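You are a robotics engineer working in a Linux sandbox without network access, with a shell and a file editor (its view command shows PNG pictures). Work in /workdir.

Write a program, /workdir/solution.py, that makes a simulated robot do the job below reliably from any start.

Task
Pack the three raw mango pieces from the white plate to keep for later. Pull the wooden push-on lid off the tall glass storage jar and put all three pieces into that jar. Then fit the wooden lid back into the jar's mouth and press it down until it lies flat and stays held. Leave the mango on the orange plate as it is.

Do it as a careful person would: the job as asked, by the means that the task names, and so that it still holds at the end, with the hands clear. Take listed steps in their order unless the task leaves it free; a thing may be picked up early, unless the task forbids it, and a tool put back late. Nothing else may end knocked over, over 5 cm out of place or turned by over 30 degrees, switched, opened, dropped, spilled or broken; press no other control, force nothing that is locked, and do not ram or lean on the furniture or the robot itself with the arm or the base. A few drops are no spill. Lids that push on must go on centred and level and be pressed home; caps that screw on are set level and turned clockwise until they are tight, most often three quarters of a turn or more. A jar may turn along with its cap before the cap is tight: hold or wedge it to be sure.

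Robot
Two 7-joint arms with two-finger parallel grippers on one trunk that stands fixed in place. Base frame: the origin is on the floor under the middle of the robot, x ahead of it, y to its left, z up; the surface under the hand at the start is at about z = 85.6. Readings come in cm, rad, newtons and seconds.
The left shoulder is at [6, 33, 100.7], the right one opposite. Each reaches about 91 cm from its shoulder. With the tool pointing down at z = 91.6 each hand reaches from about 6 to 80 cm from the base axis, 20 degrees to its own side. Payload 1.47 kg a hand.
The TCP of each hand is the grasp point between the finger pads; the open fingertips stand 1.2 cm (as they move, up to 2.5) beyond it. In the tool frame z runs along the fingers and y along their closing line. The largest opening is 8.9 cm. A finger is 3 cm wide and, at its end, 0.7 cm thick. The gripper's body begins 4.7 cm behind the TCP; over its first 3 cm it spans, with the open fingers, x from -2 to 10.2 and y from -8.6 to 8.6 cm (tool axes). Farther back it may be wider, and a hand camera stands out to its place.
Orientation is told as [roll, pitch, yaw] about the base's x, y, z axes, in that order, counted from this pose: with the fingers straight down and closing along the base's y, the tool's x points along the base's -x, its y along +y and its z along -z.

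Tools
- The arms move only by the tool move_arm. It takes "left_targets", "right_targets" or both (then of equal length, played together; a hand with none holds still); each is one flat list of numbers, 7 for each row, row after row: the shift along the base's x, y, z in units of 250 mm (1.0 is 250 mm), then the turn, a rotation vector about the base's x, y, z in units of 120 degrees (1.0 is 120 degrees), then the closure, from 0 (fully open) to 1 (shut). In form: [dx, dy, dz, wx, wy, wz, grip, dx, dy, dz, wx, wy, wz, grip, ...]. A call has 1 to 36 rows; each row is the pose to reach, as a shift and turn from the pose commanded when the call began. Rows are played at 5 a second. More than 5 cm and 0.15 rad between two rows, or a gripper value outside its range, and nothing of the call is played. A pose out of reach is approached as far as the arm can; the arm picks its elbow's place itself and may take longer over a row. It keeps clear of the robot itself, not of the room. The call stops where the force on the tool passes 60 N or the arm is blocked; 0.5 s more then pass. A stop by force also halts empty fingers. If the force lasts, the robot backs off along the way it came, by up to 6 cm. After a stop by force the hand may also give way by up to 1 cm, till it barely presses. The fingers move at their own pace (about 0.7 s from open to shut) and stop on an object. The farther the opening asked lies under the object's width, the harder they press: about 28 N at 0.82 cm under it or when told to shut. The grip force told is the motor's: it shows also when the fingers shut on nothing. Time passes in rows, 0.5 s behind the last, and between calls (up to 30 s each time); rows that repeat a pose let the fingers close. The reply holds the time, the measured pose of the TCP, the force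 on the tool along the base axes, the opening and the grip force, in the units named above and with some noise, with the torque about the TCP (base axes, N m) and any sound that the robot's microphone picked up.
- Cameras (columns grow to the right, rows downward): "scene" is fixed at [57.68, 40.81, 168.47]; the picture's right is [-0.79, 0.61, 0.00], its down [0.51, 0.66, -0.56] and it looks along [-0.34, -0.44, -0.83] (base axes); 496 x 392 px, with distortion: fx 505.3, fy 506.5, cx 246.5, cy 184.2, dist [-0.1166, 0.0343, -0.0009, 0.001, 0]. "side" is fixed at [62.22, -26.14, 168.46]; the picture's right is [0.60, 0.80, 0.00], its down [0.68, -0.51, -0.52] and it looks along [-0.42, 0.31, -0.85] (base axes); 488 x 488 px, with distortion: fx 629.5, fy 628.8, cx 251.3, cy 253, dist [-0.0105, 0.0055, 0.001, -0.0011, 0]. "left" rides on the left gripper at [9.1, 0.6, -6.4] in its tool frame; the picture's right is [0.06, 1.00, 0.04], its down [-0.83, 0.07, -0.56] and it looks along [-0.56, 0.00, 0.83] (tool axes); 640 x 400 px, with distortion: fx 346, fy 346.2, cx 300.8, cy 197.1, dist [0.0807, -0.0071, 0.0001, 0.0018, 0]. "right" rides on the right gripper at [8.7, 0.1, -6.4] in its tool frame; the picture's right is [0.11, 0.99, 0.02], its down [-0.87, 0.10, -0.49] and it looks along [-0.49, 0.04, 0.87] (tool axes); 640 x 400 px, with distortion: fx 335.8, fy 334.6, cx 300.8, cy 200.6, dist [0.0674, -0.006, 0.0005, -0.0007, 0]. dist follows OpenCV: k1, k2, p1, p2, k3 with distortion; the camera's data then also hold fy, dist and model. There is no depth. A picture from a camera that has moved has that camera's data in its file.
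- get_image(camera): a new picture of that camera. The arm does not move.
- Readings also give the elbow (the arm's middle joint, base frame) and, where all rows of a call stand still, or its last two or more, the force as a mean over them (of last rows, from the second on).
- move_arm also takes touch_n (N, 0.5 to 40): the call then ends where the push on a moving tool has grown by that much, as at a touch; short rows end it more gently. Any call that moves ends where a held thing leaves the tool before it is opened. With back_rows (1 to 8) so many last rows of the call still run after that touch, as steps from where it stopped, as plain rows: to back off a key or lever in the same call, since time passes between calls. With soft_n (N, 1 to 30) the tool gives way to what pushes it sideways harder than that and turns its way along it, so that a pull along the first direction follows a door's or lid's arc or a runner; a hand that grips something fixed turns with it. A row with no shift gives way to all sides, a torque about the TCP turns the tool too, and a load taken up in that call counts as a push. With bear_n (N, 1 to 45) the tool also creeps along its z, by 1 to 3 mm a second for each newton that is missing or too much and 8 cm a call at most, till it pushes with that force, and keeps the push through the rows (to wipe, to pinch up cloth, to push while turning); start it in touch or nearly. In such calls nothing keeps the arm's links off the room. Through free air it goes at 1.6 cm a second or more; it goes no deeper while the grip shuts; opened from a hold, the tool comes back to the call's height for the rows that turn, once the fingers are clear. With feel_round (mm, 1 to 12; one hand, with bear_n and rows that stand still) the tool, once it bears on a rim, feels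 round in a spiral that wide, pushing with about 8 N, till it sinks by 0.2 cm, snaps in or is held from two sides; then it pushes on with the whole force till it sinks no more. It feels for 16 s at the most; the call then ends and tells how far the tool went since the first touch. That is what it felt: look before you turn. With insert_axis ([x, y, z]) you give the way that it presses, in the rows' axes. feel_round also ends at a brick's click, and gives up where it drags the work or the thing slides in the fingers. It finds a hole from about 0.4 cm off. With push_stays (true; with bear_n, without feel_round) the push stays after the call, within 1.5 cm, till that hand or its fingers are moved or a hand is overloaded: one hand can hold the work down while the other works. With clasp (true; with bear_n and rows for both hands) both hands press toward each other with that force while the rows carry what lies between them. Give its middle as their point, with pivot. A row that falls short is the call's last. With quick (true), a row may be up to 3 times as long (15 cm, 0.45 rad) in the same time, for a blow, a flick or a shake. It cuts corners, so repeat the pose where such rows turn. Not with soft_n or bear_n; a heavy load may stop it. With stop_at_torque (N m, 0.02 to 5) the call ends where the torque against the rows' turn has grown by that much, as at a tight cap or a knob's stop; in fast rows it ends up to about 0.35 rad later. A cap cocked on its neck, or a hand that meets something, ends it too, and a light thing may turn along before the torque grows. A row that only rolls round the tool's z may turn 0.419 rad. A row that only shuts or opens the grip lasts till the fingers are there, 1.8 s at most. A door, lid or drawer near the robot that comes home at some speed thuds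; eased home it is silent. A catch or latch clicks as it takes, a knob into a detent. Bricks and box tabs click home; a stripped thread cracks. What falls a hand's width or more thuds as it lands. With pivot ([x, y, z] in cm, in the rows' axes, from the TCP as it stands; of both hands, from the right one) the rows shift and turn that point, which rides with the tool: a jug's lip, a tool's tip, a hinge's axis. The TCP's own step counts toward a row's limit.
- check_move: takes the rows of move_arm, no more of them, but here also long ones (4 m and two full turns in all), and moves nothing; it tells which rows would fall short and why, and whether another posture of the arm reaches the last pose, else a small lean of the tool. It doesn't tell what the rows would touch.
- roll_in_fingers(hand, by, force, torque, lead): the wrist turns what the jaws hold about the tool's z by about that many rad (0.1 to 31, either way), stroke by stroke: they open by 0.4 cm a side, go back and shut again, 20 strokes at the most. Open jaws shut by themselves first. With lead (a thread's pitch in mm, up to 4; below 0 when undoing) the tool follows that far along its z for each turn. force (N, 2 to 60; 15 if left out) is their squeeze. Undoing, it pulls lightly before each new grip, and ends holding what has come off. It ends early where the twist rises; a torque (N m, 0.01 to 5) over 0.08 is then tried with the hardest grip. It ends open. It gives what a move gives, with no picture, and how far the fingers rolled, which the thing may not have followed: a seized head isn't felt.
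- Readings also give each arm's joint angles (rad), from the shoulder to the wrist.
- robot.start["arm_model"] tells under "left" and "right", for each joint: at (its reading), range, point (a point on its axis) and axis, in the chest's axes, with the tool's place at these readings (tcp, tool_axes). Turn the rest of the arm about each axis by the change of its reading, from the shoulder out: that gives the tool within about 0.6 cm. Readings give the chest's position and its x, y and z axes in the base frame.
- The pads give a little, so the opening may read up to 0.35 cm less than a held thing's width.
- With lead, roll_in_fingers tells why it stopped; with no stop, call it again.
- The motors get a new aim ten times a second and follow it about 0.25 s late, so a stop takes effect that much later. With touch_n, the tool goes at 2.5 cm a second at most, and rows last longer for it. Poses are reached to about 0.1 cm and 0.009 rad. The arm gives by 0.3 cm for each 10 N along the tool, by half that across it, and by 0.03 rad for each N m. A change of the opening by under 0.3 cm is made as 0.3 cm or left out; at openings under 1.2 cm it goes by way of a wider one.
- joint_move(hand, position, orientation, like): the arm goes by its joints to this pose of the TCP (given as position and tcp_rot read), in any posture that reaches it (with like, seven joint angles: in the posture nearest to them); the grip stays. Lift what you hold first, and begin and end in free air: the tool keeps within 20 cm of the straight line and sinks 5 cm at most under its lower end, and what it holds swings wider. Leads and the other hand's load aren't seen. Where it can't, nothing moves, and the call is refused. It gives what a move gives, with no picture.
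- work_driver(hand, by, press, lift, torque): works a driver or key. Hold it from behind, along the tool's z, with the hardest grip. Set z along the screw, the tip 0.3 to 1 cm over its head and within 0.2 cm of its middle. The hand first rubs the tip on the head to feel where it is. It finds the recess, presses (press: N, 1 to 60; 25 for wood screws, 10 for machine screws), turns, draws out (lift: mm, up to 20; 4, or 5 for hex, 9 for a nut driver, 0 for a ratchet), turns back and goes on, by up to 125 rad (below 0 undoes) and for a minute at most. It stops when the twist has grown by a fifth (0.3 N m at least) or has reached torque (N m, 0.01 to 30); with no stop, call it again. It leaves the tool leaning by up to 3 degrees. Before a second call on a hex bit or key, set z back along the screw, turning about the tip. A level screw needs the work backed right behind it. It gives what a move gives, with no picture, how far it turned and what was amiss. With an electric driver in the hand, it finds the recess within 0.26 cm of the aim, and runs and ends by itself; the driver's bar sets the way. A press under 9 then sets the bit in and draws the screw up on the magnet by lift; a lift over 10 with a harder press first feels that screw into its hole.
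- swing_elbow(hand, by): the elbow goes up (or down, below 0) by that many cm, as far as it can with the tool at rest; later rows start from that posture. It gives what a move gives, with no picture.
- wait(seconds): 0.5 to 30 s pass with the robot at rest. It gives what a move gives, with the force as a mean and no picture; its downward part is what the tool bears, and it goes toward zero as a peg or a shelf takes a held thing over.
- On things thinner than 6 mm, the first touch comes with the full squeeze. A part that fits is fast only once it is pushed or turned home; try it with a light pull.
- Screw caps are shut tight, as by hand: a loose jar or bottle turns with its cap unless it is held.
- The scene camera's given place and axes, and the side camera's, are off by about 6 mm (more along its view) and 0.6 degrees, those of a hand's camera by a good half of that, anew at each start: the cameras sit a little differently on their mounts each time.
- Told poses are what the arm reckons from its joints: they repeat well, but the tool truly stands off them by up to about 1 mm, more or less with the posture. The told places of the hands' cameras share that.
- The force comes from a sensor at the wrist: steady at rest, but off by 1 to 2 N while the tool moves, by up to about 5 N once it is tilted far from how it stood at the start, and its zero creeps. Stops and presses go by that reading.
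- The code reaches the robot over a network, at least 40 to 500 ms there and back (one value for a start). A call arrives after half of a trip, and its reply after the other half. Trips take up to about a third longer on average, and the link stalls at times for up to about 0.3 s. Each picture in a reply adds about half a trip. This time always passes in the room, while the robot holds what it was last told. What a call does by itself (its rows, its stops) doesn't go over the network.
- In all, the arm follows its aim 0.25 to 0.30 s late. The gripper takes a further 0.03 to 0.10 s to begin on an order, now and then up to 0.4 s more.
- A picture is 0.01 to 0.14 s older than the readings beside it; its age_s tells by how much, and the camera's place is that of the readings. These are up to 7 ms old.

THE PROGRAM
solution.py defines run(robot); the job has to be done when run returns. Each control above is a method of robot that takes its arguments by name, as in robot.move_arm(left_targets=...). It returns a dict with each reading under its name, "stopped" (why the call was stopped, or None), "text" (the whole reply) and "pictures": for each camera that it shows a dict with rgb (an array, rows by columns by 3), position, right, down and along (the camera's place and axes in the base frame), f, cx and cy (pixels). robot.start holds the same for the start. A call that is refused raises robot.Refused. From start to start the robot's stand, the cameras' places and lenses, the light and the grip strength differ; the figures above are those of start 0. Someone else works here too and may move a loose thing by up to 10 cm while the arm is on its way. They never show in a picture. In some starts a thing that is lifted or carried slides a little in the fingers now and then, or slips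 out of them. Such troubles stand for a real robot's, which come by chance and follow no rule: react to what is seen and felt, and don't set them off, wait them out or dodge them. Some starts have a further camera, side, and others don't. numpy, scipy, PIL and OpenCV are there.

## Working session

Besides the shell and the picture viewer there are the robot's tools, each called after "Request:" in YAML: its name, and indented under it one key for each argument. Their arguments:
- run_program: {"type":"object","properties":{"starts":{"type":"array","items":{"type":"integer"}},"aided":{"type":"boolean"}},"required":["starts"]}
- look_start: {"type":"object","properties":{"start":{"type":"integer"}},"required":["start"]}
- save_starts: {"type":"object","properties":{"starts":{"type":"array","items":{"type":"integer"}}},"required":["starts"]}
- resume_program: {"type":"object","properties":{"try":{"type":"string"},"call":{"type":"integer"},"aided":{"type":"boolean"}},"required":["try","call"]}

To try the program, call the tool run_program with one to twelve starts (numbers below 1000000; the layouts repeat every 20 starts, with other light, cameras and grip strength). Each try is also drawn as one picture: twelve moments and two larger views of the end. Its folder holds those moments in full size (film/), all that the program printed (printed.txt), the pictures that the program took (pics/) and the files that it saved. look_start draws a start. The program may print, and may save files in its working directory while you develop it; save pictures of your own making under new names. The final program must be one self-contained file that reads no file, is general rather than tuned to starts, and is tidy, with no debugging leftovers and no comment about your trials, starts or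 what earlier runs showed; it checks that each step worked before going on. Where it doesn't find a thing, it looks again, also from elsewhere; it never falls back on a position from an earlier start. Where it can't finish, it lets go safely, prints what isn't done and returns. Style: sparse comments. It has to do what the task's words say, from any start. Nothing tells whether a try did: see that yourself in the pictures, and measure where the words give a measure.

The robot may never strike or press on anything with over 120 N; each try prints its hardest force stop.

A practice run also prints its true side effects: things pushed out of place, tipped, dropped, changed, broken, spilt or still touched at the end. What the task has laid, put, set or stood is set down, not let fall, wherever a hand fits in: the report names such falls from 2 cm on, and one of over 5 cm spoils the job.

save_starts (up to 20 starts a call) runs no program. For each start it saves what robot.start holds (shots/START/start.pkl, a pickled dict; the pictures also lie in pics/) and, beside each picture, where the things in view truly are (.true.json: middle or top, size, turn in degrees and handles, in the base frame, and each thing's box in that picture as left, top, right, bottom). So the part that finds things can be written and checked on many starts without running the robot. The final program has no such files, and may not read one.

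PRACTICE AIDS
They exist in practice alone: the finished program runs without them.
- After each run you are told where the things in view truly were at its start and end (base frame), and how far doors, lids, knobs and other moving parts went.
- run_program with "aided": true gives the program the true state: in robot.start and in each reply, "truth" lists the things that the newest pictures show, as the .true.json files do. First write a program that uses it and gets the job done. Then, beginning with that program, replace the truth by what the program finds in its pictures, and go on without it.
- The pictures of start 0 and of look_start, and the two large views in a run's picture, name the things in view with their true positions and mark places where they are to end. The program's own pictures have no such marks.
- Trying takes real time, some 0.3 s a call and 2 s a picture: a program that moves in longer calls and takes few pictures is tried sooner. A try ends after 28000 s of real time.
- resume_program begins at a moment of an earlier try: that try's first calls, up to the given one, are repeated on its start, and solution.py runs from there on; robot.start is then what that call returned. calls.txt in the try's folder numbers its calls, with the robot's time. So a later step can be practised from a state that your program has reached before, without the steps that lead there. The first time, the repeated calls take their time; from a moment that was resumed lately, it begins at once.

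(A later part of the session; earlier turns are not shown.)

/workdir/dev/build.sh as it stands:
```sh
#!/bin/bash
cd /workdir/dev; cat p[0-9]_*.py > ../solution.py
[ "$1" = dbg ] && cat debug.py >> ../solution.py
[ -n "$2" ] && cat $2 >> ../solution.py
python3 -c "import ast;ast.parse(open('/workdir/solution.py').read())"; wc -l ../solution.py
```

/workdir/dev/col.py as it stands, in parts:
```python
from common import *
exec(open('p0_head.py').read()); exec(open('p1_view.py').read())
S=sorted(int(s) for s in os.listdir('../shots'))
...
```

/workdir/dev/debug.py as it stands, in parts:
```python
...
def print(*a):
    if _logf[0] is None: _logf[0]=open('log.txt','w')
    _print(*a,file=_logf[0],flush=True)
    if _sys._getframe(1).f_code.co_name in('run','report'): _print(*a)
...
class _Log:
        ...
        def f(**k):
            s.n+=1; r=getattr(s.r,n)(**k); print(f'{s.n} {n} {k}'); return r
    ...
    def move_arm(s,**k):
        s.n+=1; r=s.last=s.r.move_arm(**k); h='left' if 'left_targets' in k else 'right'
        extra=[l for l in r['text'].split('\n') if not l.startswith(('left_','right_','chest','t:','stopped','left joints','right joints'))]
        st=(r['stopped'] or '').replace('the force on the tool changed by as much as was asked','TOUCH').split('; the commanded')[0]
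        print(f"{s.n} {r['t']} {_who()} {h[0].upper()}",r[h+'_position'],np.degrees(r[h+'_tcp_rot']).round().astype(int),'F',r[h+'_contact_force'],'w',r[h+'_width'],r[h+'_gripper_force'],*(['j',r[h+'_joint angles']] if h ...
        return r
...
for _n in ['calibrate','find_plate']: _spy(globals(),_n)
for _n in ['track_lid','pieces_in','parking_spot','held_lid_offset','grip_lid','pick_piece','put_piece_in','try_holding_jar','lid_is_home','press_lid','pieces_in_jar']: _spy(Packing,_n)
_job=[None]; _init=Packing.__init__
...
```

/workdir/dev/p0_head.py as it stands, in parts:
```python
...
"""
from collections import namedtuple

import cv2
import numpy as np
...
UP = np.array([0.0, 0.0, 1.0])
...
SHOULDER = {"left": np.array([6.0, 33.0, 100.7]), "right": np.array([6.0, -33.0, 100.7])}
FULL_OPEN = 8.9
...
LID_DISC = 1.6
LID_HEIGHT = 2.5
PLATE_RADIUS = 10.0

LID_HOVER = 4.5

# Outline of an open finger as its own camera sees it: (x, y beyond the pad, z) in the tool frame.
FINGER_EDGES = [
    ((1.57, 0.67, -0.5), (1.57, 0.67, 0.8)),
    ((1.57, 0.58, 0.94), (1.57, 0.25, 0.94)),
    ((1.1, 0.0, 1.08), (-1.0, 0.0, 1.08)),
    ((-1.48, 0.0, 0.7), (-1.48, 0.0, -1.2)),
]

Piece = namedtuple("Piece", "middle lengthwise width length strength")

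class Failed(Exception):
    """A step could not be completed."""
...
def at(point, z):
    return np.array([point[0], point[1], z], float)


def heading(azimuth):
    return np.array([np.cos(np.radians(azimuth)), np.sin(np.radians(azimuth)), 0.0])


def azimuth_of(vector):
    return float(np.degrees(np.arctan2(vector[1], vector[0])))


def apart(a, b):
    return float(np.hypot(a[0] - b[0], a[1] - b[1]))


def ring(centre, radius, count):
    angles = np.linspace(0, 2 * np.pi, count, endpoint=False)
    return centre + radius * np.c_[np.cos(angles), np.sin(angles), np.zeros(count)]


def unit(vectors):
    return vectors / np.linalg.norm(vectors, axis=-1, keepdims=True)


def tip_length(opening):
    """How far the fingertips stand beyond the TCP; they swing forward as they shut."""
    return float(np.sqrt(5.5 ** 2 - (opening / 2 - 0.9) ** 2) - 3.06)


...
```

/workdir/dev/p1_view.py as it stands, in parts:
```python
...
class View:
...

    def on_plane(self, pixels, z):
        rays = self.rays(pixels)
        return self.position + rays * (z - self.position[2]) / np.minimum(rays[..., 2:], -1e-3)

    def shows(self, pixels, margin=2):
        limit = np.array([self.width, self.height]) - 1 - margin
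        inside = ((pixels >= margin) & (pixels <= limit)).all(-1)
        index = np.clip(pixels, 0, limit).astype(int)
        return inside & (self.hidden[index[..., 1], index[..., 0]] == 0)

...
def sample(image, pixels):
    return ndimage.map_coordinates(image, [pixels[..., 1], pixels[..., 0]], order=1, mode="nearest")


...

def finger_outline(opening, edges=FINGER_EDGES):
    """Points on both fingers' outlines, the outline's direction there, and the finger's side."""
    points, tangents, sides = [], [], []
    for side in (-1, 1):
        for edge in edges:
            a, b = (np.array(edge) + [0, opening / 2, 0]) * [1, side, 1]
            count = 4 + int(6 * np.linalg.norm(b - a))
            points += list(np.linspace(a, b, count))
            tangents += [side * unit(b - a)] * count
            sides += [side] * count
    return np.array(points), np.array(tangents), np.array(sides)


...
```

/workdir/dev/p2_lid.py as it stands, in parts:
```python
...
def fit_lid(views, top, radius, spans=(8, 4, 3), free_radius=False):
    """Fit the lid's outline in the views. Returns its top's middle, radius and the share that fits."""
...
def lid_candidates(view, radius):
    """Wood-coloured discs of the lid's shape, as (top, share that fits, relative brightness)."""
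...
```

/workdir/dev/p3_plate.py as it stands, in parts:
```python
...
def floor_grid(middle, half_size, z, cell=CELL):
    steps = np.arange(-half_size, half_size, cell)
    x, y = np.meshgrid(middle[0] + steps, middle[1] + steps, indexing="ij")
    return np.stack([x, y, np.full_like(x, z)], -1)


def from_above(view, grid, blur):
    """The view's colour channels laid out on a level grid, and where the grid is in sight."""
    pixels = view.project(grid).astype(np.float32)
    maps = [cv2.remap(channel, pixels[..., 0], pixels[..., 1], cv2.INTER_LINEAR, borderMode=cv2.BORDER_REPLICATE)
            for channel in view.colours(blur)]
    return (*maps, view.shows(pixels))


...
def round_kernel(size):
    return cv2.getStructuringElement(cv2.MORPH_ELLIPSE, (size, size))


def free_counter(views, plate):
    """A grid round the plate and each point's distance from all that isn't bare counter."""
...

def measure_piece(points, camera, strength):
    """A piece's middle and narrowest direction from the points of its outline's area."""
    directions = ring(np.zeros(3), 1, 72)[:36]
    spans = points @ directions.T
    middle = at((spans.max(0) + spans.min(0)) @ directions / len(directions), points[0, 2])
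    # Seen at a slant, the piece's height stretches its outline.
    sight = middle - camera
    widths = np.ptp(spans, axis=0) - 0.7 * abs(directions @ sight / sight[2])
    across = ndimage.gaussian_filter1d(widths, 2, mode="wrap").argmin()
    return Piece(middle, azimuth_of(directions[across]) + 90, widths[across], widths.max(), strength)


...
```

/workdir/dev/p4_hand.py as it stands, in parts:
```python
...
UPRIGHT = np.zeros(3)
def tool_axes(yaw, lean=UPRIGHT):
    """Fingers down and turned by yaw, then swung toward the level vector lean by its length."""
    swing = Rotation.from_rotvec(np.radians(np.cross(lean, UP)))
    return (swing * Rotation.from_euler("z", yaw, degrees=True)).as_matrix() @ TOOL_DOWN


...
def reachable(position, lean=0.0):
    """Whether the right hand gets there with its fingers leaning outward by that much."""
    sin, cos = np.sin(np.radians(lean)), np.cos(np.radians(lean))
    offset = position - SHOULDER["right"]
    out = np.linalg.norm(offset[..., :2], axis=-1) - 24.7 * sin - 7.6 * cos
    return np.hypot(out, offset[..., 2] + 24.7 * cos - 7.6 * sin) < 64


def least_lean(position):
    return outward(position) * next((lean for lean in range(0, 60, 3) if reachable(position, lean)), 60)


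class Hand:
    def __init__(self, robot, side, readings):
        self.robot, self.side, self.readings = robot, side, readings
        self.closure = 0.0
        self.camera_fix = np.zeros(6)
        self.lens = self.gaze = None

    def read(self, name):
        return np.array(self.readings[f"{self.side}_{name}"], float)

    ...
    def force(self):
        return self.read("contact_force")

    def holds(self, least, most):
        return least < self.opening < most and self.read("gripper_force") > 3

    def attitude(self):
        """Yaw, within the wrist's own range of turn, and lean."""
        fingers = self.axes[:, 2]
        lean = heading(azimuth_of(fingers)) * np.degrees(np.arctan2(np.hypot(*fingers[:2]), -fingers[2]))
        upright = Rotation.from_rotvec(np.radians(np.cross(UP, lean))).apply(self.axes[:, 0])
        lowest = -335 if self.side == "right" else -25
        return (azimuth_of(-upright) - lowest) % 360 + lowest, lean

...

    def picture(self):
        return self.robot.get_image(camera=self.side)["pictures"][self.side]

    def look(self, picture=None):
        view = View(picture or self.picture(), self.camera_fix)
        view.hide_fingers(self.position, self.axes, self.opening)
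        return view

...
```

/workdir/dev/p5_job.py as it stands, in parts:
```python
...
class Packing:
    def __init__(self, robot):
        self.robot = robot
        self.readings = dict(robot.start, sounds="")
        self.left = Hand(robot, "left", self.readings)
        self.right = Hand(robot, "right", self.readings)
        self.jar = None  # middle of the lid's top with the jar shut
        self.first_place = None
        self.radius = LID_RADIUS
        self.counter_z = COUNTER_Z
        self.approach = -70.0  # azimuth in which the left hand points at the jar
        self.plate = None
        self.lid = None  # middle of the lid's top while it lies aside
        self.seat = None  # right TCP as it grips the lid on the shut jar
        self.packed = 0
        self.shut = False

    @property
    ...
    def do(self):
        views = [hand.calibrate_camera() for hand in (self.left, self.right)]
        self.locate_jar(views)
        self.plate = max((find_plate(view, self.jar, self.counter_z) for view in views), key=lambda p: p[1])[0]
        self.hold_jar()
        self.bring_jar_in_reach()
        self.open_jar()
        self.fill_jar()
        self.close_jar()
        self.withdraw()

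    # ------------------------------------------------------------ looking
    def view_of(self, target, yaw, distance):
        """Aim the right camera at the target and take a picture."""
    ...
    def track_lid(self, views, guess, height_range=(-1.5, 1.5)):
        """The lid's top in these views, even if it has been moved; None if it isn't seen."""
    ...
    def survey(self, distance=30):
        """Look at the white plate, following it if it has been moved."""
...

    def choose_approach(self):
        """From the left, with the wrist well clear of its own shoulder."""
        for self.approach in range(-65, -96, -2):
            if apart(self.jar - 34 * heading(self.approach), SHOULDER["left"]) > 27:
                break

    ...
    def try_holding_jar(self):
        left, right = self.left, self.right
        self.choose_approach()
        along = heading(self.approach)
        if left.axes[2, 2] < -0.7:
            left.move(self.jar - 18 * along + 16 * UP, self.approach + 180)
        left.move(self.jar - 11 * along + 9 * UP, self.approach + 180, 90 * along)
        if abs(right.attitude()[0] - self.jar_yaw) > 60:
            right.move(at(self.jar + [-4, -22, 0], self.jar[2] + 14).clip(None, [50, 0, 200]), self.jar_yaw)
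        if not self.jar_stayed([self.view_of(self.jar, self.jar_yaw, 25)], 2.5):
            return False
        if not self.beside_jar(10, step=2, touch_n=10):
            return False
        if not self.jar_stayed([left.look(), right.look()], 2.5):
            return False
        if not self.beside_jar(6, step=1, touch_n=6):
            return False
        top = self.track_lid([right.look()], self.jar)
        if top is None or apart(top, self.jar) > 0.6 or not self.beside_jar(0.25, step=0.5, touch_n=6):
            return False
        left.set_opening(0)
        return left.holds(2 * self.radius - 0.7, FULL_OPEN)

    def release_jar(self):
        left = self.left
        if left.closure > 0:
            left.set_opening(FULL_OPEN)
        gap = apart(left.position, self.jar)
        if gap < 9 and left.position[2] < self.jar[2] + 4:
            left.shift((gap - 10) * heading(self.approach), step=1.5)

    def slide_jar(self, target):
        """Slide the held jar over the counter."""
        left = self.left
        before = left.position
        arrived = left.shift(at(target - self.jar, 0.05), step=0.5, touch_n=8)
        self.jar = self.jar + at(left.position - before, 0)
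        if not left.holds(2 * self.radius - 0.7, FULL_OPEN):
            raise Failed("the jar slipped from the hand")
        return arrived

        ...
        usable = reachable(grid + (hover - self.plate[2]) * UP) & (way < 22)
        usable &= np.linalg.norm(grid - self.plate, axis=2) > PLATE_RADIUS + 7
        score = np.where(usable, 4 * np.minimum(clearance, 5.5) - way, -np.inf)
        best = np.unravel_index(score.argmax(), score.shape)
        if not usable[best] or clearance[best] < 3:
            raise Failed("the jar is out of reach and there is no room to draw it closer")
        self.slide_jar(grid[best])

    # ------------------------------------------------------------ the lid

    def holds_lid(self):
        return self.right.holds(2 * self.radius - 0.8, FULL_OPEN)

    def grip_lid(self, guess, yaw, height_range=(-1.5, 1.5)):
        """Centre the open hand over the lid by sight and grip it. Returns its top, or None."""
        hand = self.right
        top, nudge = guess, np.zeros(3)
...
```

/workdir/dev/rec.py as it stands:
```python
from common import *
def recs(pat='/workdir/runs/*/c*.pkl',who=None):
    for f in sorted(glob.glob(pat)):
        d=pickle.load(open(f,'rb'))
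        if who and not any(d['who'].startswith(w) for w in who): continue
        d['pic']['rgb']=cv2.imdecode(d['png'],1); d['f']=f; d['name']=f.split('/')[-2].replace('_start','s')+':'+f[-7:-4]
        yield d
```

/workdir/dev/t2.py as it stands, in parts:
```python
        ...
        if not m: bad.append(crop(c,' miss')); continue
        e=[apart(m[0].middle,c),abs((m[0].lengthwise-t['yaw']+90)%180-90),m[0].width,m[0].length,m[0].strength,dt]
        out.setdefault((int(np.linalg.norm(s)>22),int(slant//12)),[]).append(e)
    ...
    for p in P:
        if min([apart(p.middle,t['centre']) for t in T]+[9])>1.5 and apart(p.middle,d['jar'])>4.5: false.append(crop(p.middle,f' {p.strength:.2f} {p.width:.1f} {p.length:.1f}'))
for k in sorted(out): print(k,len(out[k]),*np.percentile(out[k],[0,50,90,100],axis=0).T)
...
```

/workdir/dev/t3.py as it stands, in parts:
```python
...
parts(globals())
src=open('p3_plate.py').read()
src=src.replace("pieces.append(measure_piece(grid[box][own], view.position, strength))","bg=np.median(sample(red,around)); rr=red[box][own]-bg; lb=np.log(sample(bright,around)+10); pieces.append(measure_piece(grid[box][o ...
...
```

```bash
cd /workdir/dev && cp -r . ../dev_v1 && python3 - <<'E'
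s=open('p3_plate.py').read()
i=s.index('def measure_piece')
s=s[:i]+'''def measure_pieces(points, camera, may_split=True):
    """The piece that covers these points of the ground, or two if they touch."""
    directions = ring(np.zeros(3), 1, 72)[:36]
    spans = points @ directions.T
    middle = at((spans.max(0) + spans.min(0)) @ directions / len(directions), points[0, 2])
    # Seen at a slant, a piece's height stretches its outline.
    sight = middle - camera
    widths = np.ptp(spans, axis=0) - 0.7 * abs(directions @ sight / sight[2])
    if widths.max() < 2.9:
        across = ndimage.gaussian_filter1d(widths, 2, mode="wrap").argmin()
        return [Piece(middle, azimuth_of(directions[across]) + 90, widths[across], widths.max())]
    if not may_split:
        return []
    half = (points - middle) @ directions[widths.argmax()] > 0
    return measure_pieces(points[half], camera, False) + measure_pieces(points[~half], camera, False)


def find_pieces(view, near, counter_z):
    """Pale green blobs of a mango piece's size on a grey or white ground, away from anything orange."""
    cell = 0.1
    grid = floor_grid(near, 24, counter_z + 1.1, cell)
    bright, red, yellow, seen = from_above(view, grid, 1.0)
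    seen &= bright > 22
    coloured = seen & ((abs(red) > 0.2) | (yellow > 0.3) & (red > 0.09))
    levels = np.where(seen, np.clip(100 + 400 * yellow, 0, 255), 100).astype(np.uint8)
    tint = (levels - cv2.medianBlur(levels, 51).astype(np.float32)) / 400 * (seen & (red < 0.1))
    skin = cv2.dilate((red < -0.13).astype(np.uint8), round_kernel(5)) > 0
    orange = ndimage.binary_opening(seen & (bright > 40) & (red > 0.42), round_kernel(5))
    from_orange = cell * cv2.distanceTransform((~orange).astype(np.uint8), cv2.DIST_L2, 5)

    faint = ndimage.binary_opening(cv2.GaussianBlur(tint, (0, 0), 1) > 0.04, round_kernel(3))
    blobs, _ = ndimage.label(ndimage.binary_dilation(faint, round_kernel(5)))
    pieces = []
    for label, box in enumerate(ndimage.find_objects(blobs), 1):
        blob = blobs[box] == label
        flesh = blob & faint[box] & ~skin[box]
        if flesh.sum() < 15 or tint[box][blob].max() < 0.12:
            continue
        level = np.clip(np.percentile(tint[box][flesh], 75), 0.08, 0.24)
        solid = ndimage.binary_fill_holes(blob & (tint[box] > 0.72 * level - 0.015))
        parts, count = ndimage.label(ndimage.binary_opening(solid, round_kernel(3)))
        for own in (parts == part for part in range(1, count + 1)):
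            if not 0.8 < own.sum() * cell ** 2 < 9 or from_orange[box][own].min() < 2.5:
                continue
            around = ring(at(np.argwhere(own).mean(0) + [box[0].start, box[1].start], 0), 2.2 / cell, 36)[:, 1::-1]
            plain_ground = sample(coloured * 1.0, around).mean() < 0.35 and sample(seen * 1.0, around).mean() > 0.55
            green = tint[box][own].mean() > 0.08 and red[box][own].mean() < np.median(sample(red, around)) - 0.006
            if plain_ground and green:
                pieces += measure_pieces(grid[box][own], view.position)
    return [piece for piece in pieces if piece.width > 0.55]
'''
open('p3_plate.py','w').write(s)

s=open('p1_view.py').read()
a=s.index('    def on_plane'); b=s.index('    def shows')
s=s[:a]+s[b:]
s=s.replace('def finger_outline(opening, edges=FINGER_EDGES):','def finger_outline(opening):').replace('for edge in edges:','for edge in FINGER_EDGES:')
open('p1_view.py','w').write(s)

s=open('p0_head.py').read().replace('"middle lengthwise width length strength"','"middle lengthwise width length"')
s=s.replace('LID_HOVER = 4.5\n','PIECE_COUNT = 3\nLID_HOVER = 4.5\nLID_GRIP_DEPTH = 0.3\n')
open('p0_head.py','w').write(s)

s=open('p4_hand.py').read()
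s=s.replace('''        self.lens = self.gaze = None
''','''        self.lens = self.gaze = None
        self.aim = self.pose()
        self.lost_at = None
''')
a=s.index('    def attitude'); b=s.index('    def picture')
s=s[:a]+'''    def pose(self):
        """Position, yaw within the wrist's own range of turn, and lean."""
        fingers = self.axes[:, 2]
        lean = heading(azimuth_of(fingers)) * np.degrees(np.arctan2(np.hypot(*fingers[:2]), -fingers[2]))
        upright = Rotation.from_rotvec(np.radians(np.cross(UP, lean))).apply(self.axes[:, 0])
        lowest = -340 if self.side == "right" else -20
        return self.position, (azimuth_of(-upright) - lowest) % 360 + lowest, lean

    def send(self, rows, **options):
        """Returns why the call was stopped, or None."""
        targets = [float(value) for row in rows for value in (*row, self.closure)]
        reply = self.robot.move_arm(**{f"{self.side}_targets": targets}, **options)
        self.readings.update(reply)
        if reply["stopped"]:
            self.aim = self.pose()
        return reply["stopped"]

    def move(self, position, yaw=None, lean=None, step=4.5, **options):
        """Go in a straight line. Returns False if a touch ended the move."""
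        start, yaw_now, lean_now = self.aim
        if lean is None:
            lean = lean_now if yaw is None else UPRIGHT
        if yaw is None:
            yaw = yaw_now
        turn = abs(yaw - yaw_now) + np.linalg.norm(lean - lean_now)
        count = int(max(np.linalg.norm(position - start) / step, turn / 8)) + 1
        path = [(start + s * (position - start),
                 tool_axes(yaw_now + s * (yaw - yaw_now), lean_now + s * (lean - lean_now)))
                for s in np.linspace(0, 1, count + 1)]
        # No single call turns by more than half a turn.
        batch = 21 if turn > 170 else 36
        for first in range(0, count, batch):
            origin, axes = path[first]
            rows = [np.r_[(p - origin) / 25, Rotation.from_matrix(r @ axes.T).as_rotvec(degrees=True) / 120]
                    for p, r in path[first + 1:first + 1 + batch]]
            stop = self.send(rows, **options)
            if stop and "left the tool" in stop:
                self.lost_at = self.position
                return self.move(position, yaw, lean, step, **options)
            if stop and not options:
                raise Failed(f"the {self.side} arm met an obstacle")
            if stop:
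                return False
        self.aim = (position, yaw, lean) if np.linalg.norm(self.position - position) < 1.5 else self.pose()
        return True

    def shift(self, offset, **options):
        return self.move(self.aim[0] + offset, **options)

    def reach(self, position, yaw, **options):
        """Move with the fingers as nearly upright as the arm's length allows."""
        return self.move(position, yaw, least_lean(position), **options)

    def rise_to(self, z):
        position, yaw, lean = self.aim
        if position[2] < z - 0.3:
            self.move(at(position, z), yaw, least_lean(at(position, z)) if self.side == "right" else lean)

    def set_opening(self, opening, wait=True):
        self.closure = float(np.clip(1 - opening / FULL_OPEN, 0, 1))
        if wait and self.send(np.zeros((2, 6))):
            self.send(np.zeros((2, 6)))

'''+s[b:]
open('p4_hand.py','w').write(s)

s=open('p5_job.py').read()
a=s.index('    # ------------------------------------------------------------ the lid')
s=s[:a]
s=s.replace('dict(robot.start, sounds="")','dict(robot.start)').replace('right.attitude()[0]','right.aim[1]')
s=s.replace('''        self.lid = None  # middle of the lid's top while it lies aside
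        self.seat = None  # right TCP as it grips the lid on the shut jar
        self.packed = 0
        self.shut = False
''','''        self.lid = None  # middle of the lid's top, wherever it was last known to be
        self.opened = False
        self.packed = 0
        self.shut = False
''')
s+='''    def make_room_at(self, target):
        """Draw the jar back if it stands too close for a grip at the target."""
        along = heading(self.approach)
        back = next(d for d in np.arange(0, 30, 0.5) if apart(self.jar - d * along, target) > 12)
        if back > 0:
            self.slide_jar(self.jar - back * along)

    def clear_of_left_hand(self, target):
        offset = target - self.jar
        return offset @ heading(self.approach) > 0 or abs(offset @ heading(self.approach + 90)) > 18

    # ------------------------------------------------------------ the lid

    def holds_lid(self):
        return self.right.holds(2 * self.radius - 0.8, FULL_OPEN)

    def search_spots(self, middle):
        return [at(middle, self.counter_z)] + [
            at(middle + 15 * heading(self.approach + turn), self.counter_z) for turn in (0, 70, -70, 140, -140)]

    def search_lid(self):
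        """A stray lid lies low down, or on the storage jar."""
        hand = self.right
        hand.rise_to(self.travel_z + 2)
        for spot in self.search_spots(self.lid if hand.lost_at is None else hand.lost_at) + [self.jar]:
            found = [(paleness, top)
                     for top, _, paleness in lid_candidates(self.view_of(spot, self.jar_yaw, 36), self.radius)
                     if 0.5 < top[2] - self.counter_z < 6.5 or np.linalg.norm(top - self.jar) < 4.5]
            if found:
                self.lid = max(found, key=lambda f: f[0])[1]
                return
        raise Failed("the lid was not found")

    def hover_over_lid(self):
        """Centre the open hand over the lid by sight, following it if it has moved."""
        hand = self.right
        hand.set_opening(FULL_OPEN, wait=False)
        for _ in range(6):
            if hand.lost_at is not None:
                self.search_lid()
                hand.lost_at = None
            if self.lid[2] < self.jar[2] - 4:
                if not self.clear_of_left_hand(self.lid):
                    raise Failed("the lid lies under the left arm")
                self.make_room_at(self.lid)
            hover = self.lid + LID_HOVER * UP
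            if apart(hand.position, hover) > 2:
                hand.rise_to(self.travel_z)
                hand.reach(at(hover, max(hover[2], self.travel_z + 1)), self.jar_yaw)
            hand.reach(hover, self.jar_yaw)
            seen = self.track_lid([hand.look()], self.lid)
            if seen is None:
                self.search_lid()
                continue
            moved, self.lid = np.linalg.norm(seen - self.lid), seen
            if moved < 0.8:
                return
        raise Failed("the lid could not be located")

    def grip_lid(self):
        hand = self.right
        nudge = np.zeros(3)
        for _ in range(5):
            self.hover_over_lid()
            hand.reach(self.lid + nudge + 1.7 * UP, self.jar_yaw, step=0.5, touch_n=4)
            hand.reach(self.lid + nudge - LID_GRIP_DEPTH * UP, self.jar_yaw, step=0.3, touch_n=4)
            if hand.position[2] > self.lid[2] + 0.3:
                # A fingertip has landed on the lid; the torque tells which.
                across = hand.axes[:, 1]
                nudge = nudge + 0.15 * across * np.sign(np.cross(UP, hand.read("moment")) @ across)
                continue
            hand.set_opening(0)
            if self.holds_lid():
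                return
            hand.set_opening(FULL_OPEN)
        raise Failed("the lid could not be gripped")

    def lid_in_hand(self):
        """Where the held lid's top is, from the TCP."""
        hand = self.right
        expected = LID_GRIP_DEPTH * UP
        top, _, share = fit_lid([hand.look()], hand.position + expected, self.radius, (30, 20, 10, 4, 3))
        return top - hand.position if share > 0.6 else expected

    def carry_lid_over(self, target):
        """Grip the lid, draw it straight up and take it over the target. False if it is lost."""
        hand = self.right
        self.grip_lid()
        if not self.opened:
            self.jar = at(hand.position + self.lid_in_hand(), self.lid[2])
        hand.reach(hand.aim[0] + 3.5 * UP, self.jar_yaw, step=0.4, touch_n=40)
        if hand.force[2] < -8:
            hand.reach(self.lid, self.jar_yaw, step=0.3, touch_n=40)
            hand.set_opening(FULL_OPEN)
        if not self.holds_lid():
            return False
        self.opened = True
        hand.rise_to(self.travel_z)
        hand.reach(at(target, self.travel_z), self.jar_yaw)
        return self.holds_lid()

    def parking_spot(self):
        """Bare counter beside the plate, with room for the hand."""
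        views = [self.survey()]
        for side in (-90, -130, -50):
            views.append(self.view_of(self.plate + 17 * heading(side), self.jar_yaw, 34))
            grid, clearance = free_counter(views, self.plate)
            from_jar = (grid - self.jar)[..., :2]
            usable = reachable(grid + 9 * UP) & (from_jar @ heading(self.approach)[:2] > 14) & (clearance > 6)
            usable &= np.linalg.norm((grid - SHOULDER["right"])[..., :2], axis=2) > 24
            if usable.any():
                score = np.where(usable, 12 * np.minimum(clearance, 8) - np.linalg.norm(from_jar, axis=2), -np.inf)
                return grid[np.unravel_index(score.argmax(), score.shape)]
        raise Failed("there is no room to lay the lid down")

    def lay_lid_down(self, spot):
        hand = self.right
        hand.reach(spot + (LID_HEIGHT + 4) * UP, self.jar_yaw)
        hand.reach(spot + (LID_HEIGHT - 1.5) * UP, self.jar_yaw, step=0.3, touch_n=3)
        self.lid = hand.position + LID_GRIP_DEPTH * UP
        held = self.holds_lid()
        hand.set_opening(FULL_OPEN)
        hand.rise_to(self.lid[2] + 6)
        return held

    def open_jar(self):
        spot = self.parking_spot()
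        self.lid = self.jar
        for _ in range(6):
            if self.carry_lid_over(spot) and self.lay_lid_down(spot):
                return
        raise Failed("the lid could not be taken off and laid aside")

    def set_lid_in_mouth(self):
        """Lower the held lid into the jar, allowing for how it sits in the fingers."""
        hand = self.right
        seat = self.jar - self.lid_in_hand()
        hand.move(seat + 1.6 * UP, self.jar_yaw)
        if not self.holds_lid():
            return False
        seat = self.jar - self.lid_in_hand()
        hand.move(seat + 1.2 * UP, self.jar_yaw, step=0.15, touch_n=6)
        hand.move(seat - 0.9 * UP, self.jar_yaw, step=0.15, touch_n=12)
        hand.set_opening(FULL_OPEN)
        self.lid = self.jar
        self.hover_over_lid()
        return np.linalg.norm(self.lid - self.jar) < 1.2

    def press_lid(self, force):
        """Press on the lid's middle with the fingertips, then see whether it sits as it first did."""
        hand = self.right
        hand.set_opening(3)
        hand.move(self.jar + UP, self.jar_yaw, step=0.2, touch_n=force)
        felt = hand.position[2] - tip_length(hand.opening)
        hand.shift(UP)
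        self.hover_over_lid()
        return abs(felt - self.jar[2]) < 0.45 and np.linalg.norm(self.lid - self.jar) < 0.3

    def close_jar(self):
        self.right.lost_at = None
        for _ in range(6):
            if self.carry_lid_over(self.jar) and self.set_lid_in_mouth():
                self.shut = self.press_lid(25) or self.press_lid(40)
            if self.shut:
                return
        raise Failed("the lid did not go home")

    # ------------------------------------------------------------ the pieces

    def holds_piece(self):
        return self.right.holds(0.55, 3)

    def pieces_in(self, view, near):
        """The pieces outside the jar, nearest first."""
        pieces = [piece for piece in find_pieces(view, near, self.counter_z)
                  if apart(piece.middle, self.jar) > self.radius + 0.3 and self.clear_of_left_hand(piece.middle)]
        return sorted(pieces, key=lambda piece: apart(piece.middle, near))

    def pieces_on_plate(self):
        pieces = self.pieces_in(self.survey(), self.plate)
        return [piece for piece in pieces if apart(piece.middle, self.plate) < PLATE_RADIUS]

    def stray_pieces(self):
        lost_at = self.right.lost_at
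        spots = [] if lost_at is None else [at(lost_at, self.counter_z)]
        for spot in spots + self.search_spots(self.plate):
            pieces = self.pieces_in(self.view_of(spot, self.jar_yaw, 28), spot)
            if pieces:
                return pieces
        return []

    def fill_jar(self):
        misses = 0
        while misses < 10:
            self.right.set_opening(FULL_OPEN, wait=False)
            pieces = self.pieces_on_plate()
            if not pieces and self.packed < PIECE_COUNT:
                pieces = self.stray_pieces()
            if not pieces:
                return
            if self.pick_piece(pieces[misses % len(pieces)].middle, misses) and self.put_piece_in():
                self.packed += 1
            else:
                misses += 1
        raise Failed("a mango piece could not be picked up")

    def plan_grip(self, piece, others, twist):
        """Place, yaw and opening that take the piece across its width and spare its neighbours."""
        outlines = [other.middle + s * other.length * heading(other.lengthwise)
                    for other in others for s in (-0.25, 0, 0.25)]
        plans = []
        for turn, slide, play in product(range(-90, 90, 15), (0, -0.5, 0.5, -1, 1), (2.4, 1.2)):
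            yaw = (piece.lengthwise + twist + turn + 330) % 180 - 330
            place, opening = piece.middle + slide * heading(yaw), play + max(
                piece.width, piece.length * abs(np.sin(np.radians(turn + twist))))
            in_the_way = sum(abs((point - place) @ heading(yaw)) < 2.1
                             and abs((point - place) @ heading(yaw + 90)) < opening / 2 + 1.5 for point in outlines)
            plans.append((5 * in_the_way + abs(turn) / 25 + abs(slide) - play / 2, place, yaw, opening))
        return min(plans, key=lambda plan: plan[0])[1:]

    def pick_piece(self, middle, misses):
        hand = self.right
        if apart(middle, self.jar) < 12:
            self.make_room_at(middle)
        hand.reach(at(middle + 4 * heading(self.jar_yaw), self.travel_z), self.jar_yaw)
        pieces = self.pieces_in(hand.look(), middle)
        if not pieces or apart(pieces[0].middle, middle) > 2:
            return False
        middle = pieces[0].middle
        place, yaw, opening = self.plan_grip(pieces[0], pieces[1:], (0, 0, 0, 30, -30)[misses % 5])
        hand.set_opening(opening, wait=False)
        hand.reach(at(place, self.travel_z - 2), yaw)
        hand.reach(at(place, self.counter_z + 7), yaw)
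        pieces = self.pieces_in(hand.look(), middle)
        if pieces and apart(pieces[0].middle, middle) < 0.7 and self.touch_down(place, yaw):
            for width in np.arange(opening - 1, 0.5, -0.32):
                hand.set_opening(width)
                if hand.read("gripper_force") > 5 or hand.force[2] > 5:
                    break
            if not self.holds_piece():
                hand.set_opening(opening)
            hand.shift(2 * UP, step=0.7)
        hand.rise_to(self.travel_z - 3)
        return self.holds_piece()

    def touch_down(self, place, yaw):
        """Feel for the ground beside a piece and stop just above it. False if a finger lands on top."""
        hand = self.right
        tip = tip_length(hand.opening)
        hand.reach(at(place, self.counter_z + tip - 0.6), yaw, step=0.3, touch_n=2.5)
        ground = np.interp(apart(place, self.plate) / PLATE_RADIUS, [0.42, 0.75, 1.25, 1.35], [0.65, 2, 2, 0])
        too_high = hand.position[2] - tip - self.counter_z > ground + 0.65
        hand.shift(0.35 * UP)
        return not too_high

    def put_piece_in(self):
        """Let the piece go as deep in the jar as the hand fits."""
        hand = self.right
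        gate = at(self.jar + 10 * unit(at(hand.position - self.jar, 0)), self.travel_z)
        rim = self.jar - LID_DISC * UP
        for waypoint in (gate, at(self.jar, self.travel_z)):
            hand.reach(waypoint, self.jar_yaw)
            if not self.holds_piece():
                return False
        if not hand.move(rim - 3 * UP, self.jar_yaw, step=0.4, touch_n=3):
            hand.shift(0.4 * UP)
        inside = hand.position[2] < rim[2] + 1
        held = self.holds_piece() or hand.lost_at is not None and apart(hand.lost_at, self.jar) < 1
        hand.set_opening(max(hand.opening, 1) + 0.45)
        hand.move(rim + 1.5 * UP, self.jar_yaw, step=2)
        hand.set_opening(3.2)
        hand.rise_to(self.travel_z + 1)
        hand.reach(at(self.jar + 10 * heading(self.approach), self.travel_z + 1), self.jar_yaw)
        return inside and held

    # ------------------------------------------------------------ the end

    def withdraw(self):
        """Set down whatever the right hand holds, then take both hands clear."""
        right = self.right
        if self.jar is None:
            return
        if right.holds(0.5, FULL_OPEN):
            right.move(at(right.position, self.counter_z), step=0.4, touch_n=3)
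            right.set_opening(right.opening + 0.6)
        right.rise_to(self.travel_z + 2)
        if apart(right.position, self.jar) < 12:
            right.shift(16 * heading(self.approach - 40) + 2 * UP)
        if self.first_place is not None and apart(self.jar, self.first_place) > 1.5 and self.holds_jar():
            self.slide_jar(self.first_place)
        self.release_jar()
        self.left.rise_to(self.counter_z + 22)

    def not_done(self):
        steps = [(self.opened, "taking the lid off"),
                 (self.packed >= PIECE_COUNT, f"packing the mango ({self.packed} of {PIECE_COUNT} pieces put in)"),
                 (self.shut, "pressing the lid home")]
        return [step for done, step in steps if not done]


def run(robot):
    job = Packing(robot)
    for stage in (job.do, job.withdraw):
        try:
            stage()
        except (Failed, robot.Refused) as reason:
            print(f"Stopped: {reason}.")
    missing = job.not_done()
    print(f"Not done: {'; '.join(missing)}." if missing else "The mango is packed and the lid is home.")
'''
s=s.replace('''        self.close_jar()
        self.withdraw()
''','''        self.close_jar()
''')
s=s.replace('''    def choose_approach(self):''','''    def holds_jar(self):
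        return self.left.holds(2 * self.radius - 0.7, FULL_OPEN)

    def choose_approach(self):''').replace('return left.holds(2 * self.radius - 0.7, FULL_OPEN)','return self.holds_jar()').replace('if not left.holds(2 * self.radius - 0.7, FULL_OPEN):','if not self.holds_jar():')
open('p5_job.py','w').write(s)
s=open('p0_head.py').read().replace('from collections import namedtuple\n','from collections import namedtuple\nfrom itertools import product\n'); open('p0_head.py','w').write(s)
s=open('debug.py').read().replace("'held_lid_offset','grip_lid',","'lid_in_hand','plan_grip','touch_down','carry_lid_over','set_lid_in_mouth','lay_lid_down',"); open('debug.py','w').write(s)
E
sed -i 's/m\[0\].strength,//; s/{p.strength:.2f} //' t2.py; python3 t2.py; ./build.sh dbg
```

```text
(0, 0) 2 [0.06 0.17 0.26 0.28] [3. 3. 3. 3.] [1.02 1.07 1.11 1.12] [2.05 2.07 2.09 2.1 ] [0.05 0.05 0.05 0.06]
(0, 1) 5 [0.06 0.09 0.11 0.12] [ 3.  6. 11. 11.] [1.08 1.15 1.25 1.29] [1.49 1.57 1.87 2.02] [0.05 0.05 0.06 0.06]
(0, 2) 51 [0.03 0.16 0.28 0.35] [ 0.  5. 17. 86.] [0.93 1.14 1.29 1.61] [1.37 1.88 2.09 2.23] [0.05 0.06 0.06 0.06]
(0, 3) 28 [0.02 0.14 0.24 0.39] [ 0.   3.  11.5 16. ] [1.01 1.16 1.27 1.33] [1.33 1.92 2.23 2.28] [0.05 0.06 0.06 0.06]
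(0, 4) 1 [0.37 0.37 0.37 0.37] [1. 1. 1. 1.] [1.36 1.36 1.36 1.36] [1.77 1.77 1.77 1.77] [0.06 0.06 0.06 0.06]
(1, 1) 13 [0.01 0.08 0.19 0.4 ] [ 1.  6. 19. 49.] [0.9  1.15 1.21 1.25] [1.11 1.95 2.11 2.12] [0.05 0.06 0.06 0.06]
(1, 2) 92 [0.02 0.15 0.27 0.63] [ 0.   5.  20.6 80. ] [0.74 1.15 1.24 1.28] [1.15 1.92 2.11 2.21] [0.05 0.06 0.06 0.08]
(1, 3) 42 [0.05 0.31 0.47 0.58] [ 0.   5.5 33.6 84. ] [0.76 1.12 1.23 1.92] [1.03 1.88 2.03 2.61] [0.05 0.06 0.06 0.08]
(1, 4) 29 [0.09 0.38 1.08 1.25] [ 1.  12.  78.2 88. ] [0.8  1.19 1.55 1.81] [1.17 1.65 2.17 2.44] [0.05 0.06 0.07 0.07]
17 0
1131 ../solution.py
```

View /tmp/a.png

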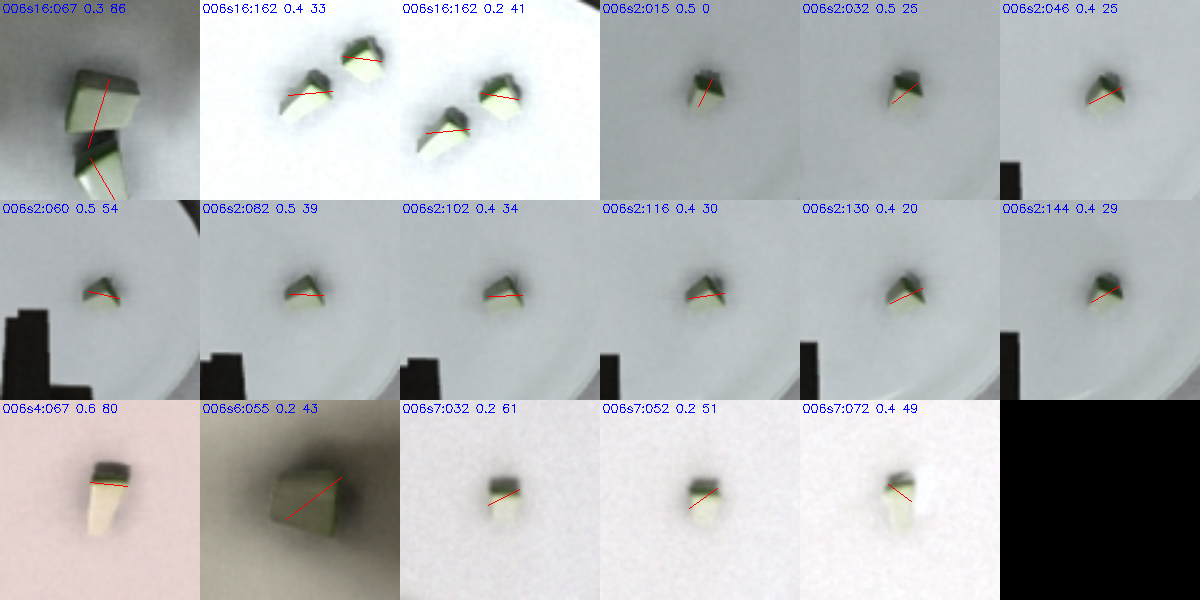

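```bash
cd /workdir/dev && python3 - <<'E'
s=open('p3_plate.py').read()
s=s.replace('''    skin = cv2.dilate((red < -0.13).astype(np.uint8), round_kernel(5)) > 0
''','''    # Weighted by brightness, lit flesh, shaded flesh and skin stand out about equally.
    even = tint * (bright + 20) / 170
''')
a=s.index('    faint = '); b=s.index('        parts, count')
s=s[:a]+'''    faint = ndimage.binary_opening(cv2.GaussianBlur(even, (0, 0), 1) > 0.035, round_kernel(3))
    blobs, _ = ndimage.label(ndimage.binary_dilation(faint, round_kernel(5)))
    pieces = []
    for label, box in enumerate(ndimage.find_objects(blobs), 1):
        blob = blobs[box] == label
        if tint[box][blob].max() < 0.13:
            continue
        level = np.median(even[box][blob & faint[box]])
        solid = ndimage.binary_fill_holes(blob & (even[box] > 0.7 * level - 0.015))
'''+s[b:]
s=s.replace('tint[box][own].mean() > 0.08','tint[box][own].mean() > 0.07')
open('p3_plate.py','w').write(s)
E
python3 t2.py
```

```text
(0, 0) 2 [0.07 0.13 0.19 0.2 ] [2.  2.5 2.9 3. ] [0.99 1.05 1.09 1.1 ] [2.06 2.12 2.16 2.18] [0.05 0.05 0.05 0.05]
(0, 1) 5 [0.05 0.07 0.09 0.1 ] [ 1.  6. 12. 16.] [1.07 1.15 1.25 1.29] [1.51 1.6  1.88 2.  ] [0.05 0.05 0.06 0.06]
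(0, 2) 51 [0.02 0.16 0.25 0.36] [ 0.  4. 15. 83.] [0.92 1.1  1.3  1.81] [1.35 1.93 2.06 2.24] [0.05 0.05 0.06 0.06]
(0, 3) 28 [0.02 0.11 0.21 0.28] [ 0.   4.  12.2 21. ] [1.06 1.15 1.31 1.36] [1.36 1.99 2.2  2.26] [0.05 0.05 0.05 0.06]
(0, 4) 1 [0.29 0.29 0.29 0.29] [1. 1. 1. 1.] [1.37 1.37 1.37 1.37] [1.79 1.79 1.79 1.79] [0.05 0.05 0.05 0.05]
(1, 1) 13 [0.01 0.07 0.11 0.14] [ 1.   4.   8.4 11. ] [1.08 1.18 1.25 1.29] [1.51 1.96 2.03 2.05] [0.05 0.05 0.06 0.06]
(1, 2) 92 [0.02 0.11 0.2  0.26] [ 0.   5.  12.8 26. ] [0.99 1.18 1.26 1.46] [1.42 1.94 2.1  2.25] [0.05 0.05 0.06 0.06]
(1, 3) 41 [0.04 0.26 0.4  0.54] [ 0.  6. 20. 84.] [1.   1.14 1.28 1.39] [1.43 1.84 2.03 2.59] [0.05 0.05 0.06 0.06]
(1, 4) 24 [0.05 0.3  0.99 1.26] [ 2.   8.5 19.1 85. ] [0.9  1.23 1.68 2.27] [1.21 1.8  2.64 2.87] [0.05 0.05 0.05 0.06]
10 0
```

View /tmp/a.png

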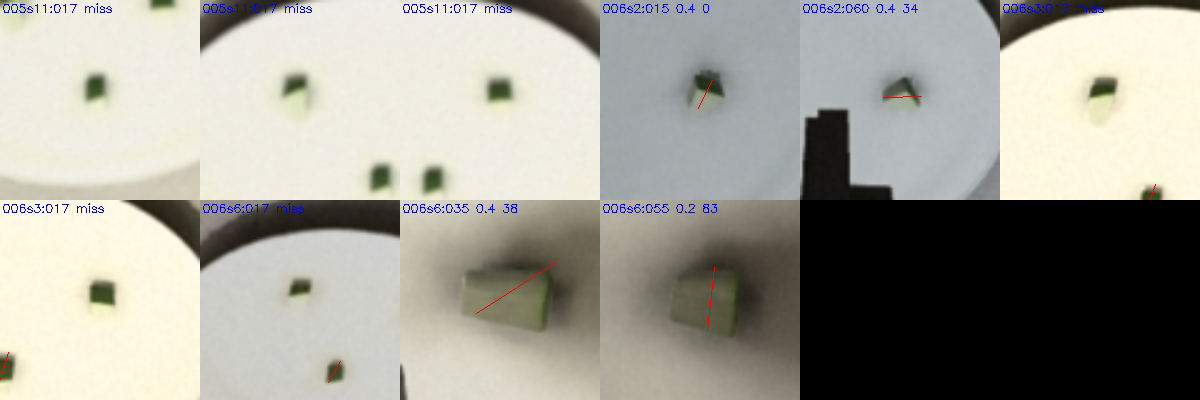

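```bash
cd /workdir/dev && sed -i 's/    return \[piece for piece in pieces if piece.width > 0.55\]/    return pieces/' p3_plate.py && python3 t2.py | tail -1; ./build.sh dbg
cat > sm.py <<'E'
import sys,glob,re,collections
for f in sorted(glob.glob(f'/workdir/runs/{sys.argv[1]}*/log.txt')):
    L=open(f).read().split('\n'); ev=[]; n=0; t=0
    for l in L:
        m=re.match(r'(\d+) ([\d.]+)?',l)
        if m: n=m.group(1); t=m.group(2) or t
        if 'False' in l and '->' in l: ev.append(f'{n}:{l.split()[1]}=F')
        if 'left the tool' in l: ev.append(f'{n}:LEFT')
        elif 'stopped' in l and 'TOUCH' not in l: ev.append(f'{n}:STOP')
        elif 'TOUCH' in l and not any(k in l for k in('touch_down','press_lid','lay_lid','set_lid_in')): ev.append(f'{n}:touch@'+l.split()[2].split('<')[0])
        if 'heard' in l: ev.append(f'{n}:'+l.split('heard: ')[1].split()[0])
        if ' pic ' in l and ('search' in l or 'stray' in l): ev.append(f'{n}:search')
    print(f.split('/')[-2],n,t,' '.join(ev))
E
```

```text
10 0
1131 ../solution.py
```

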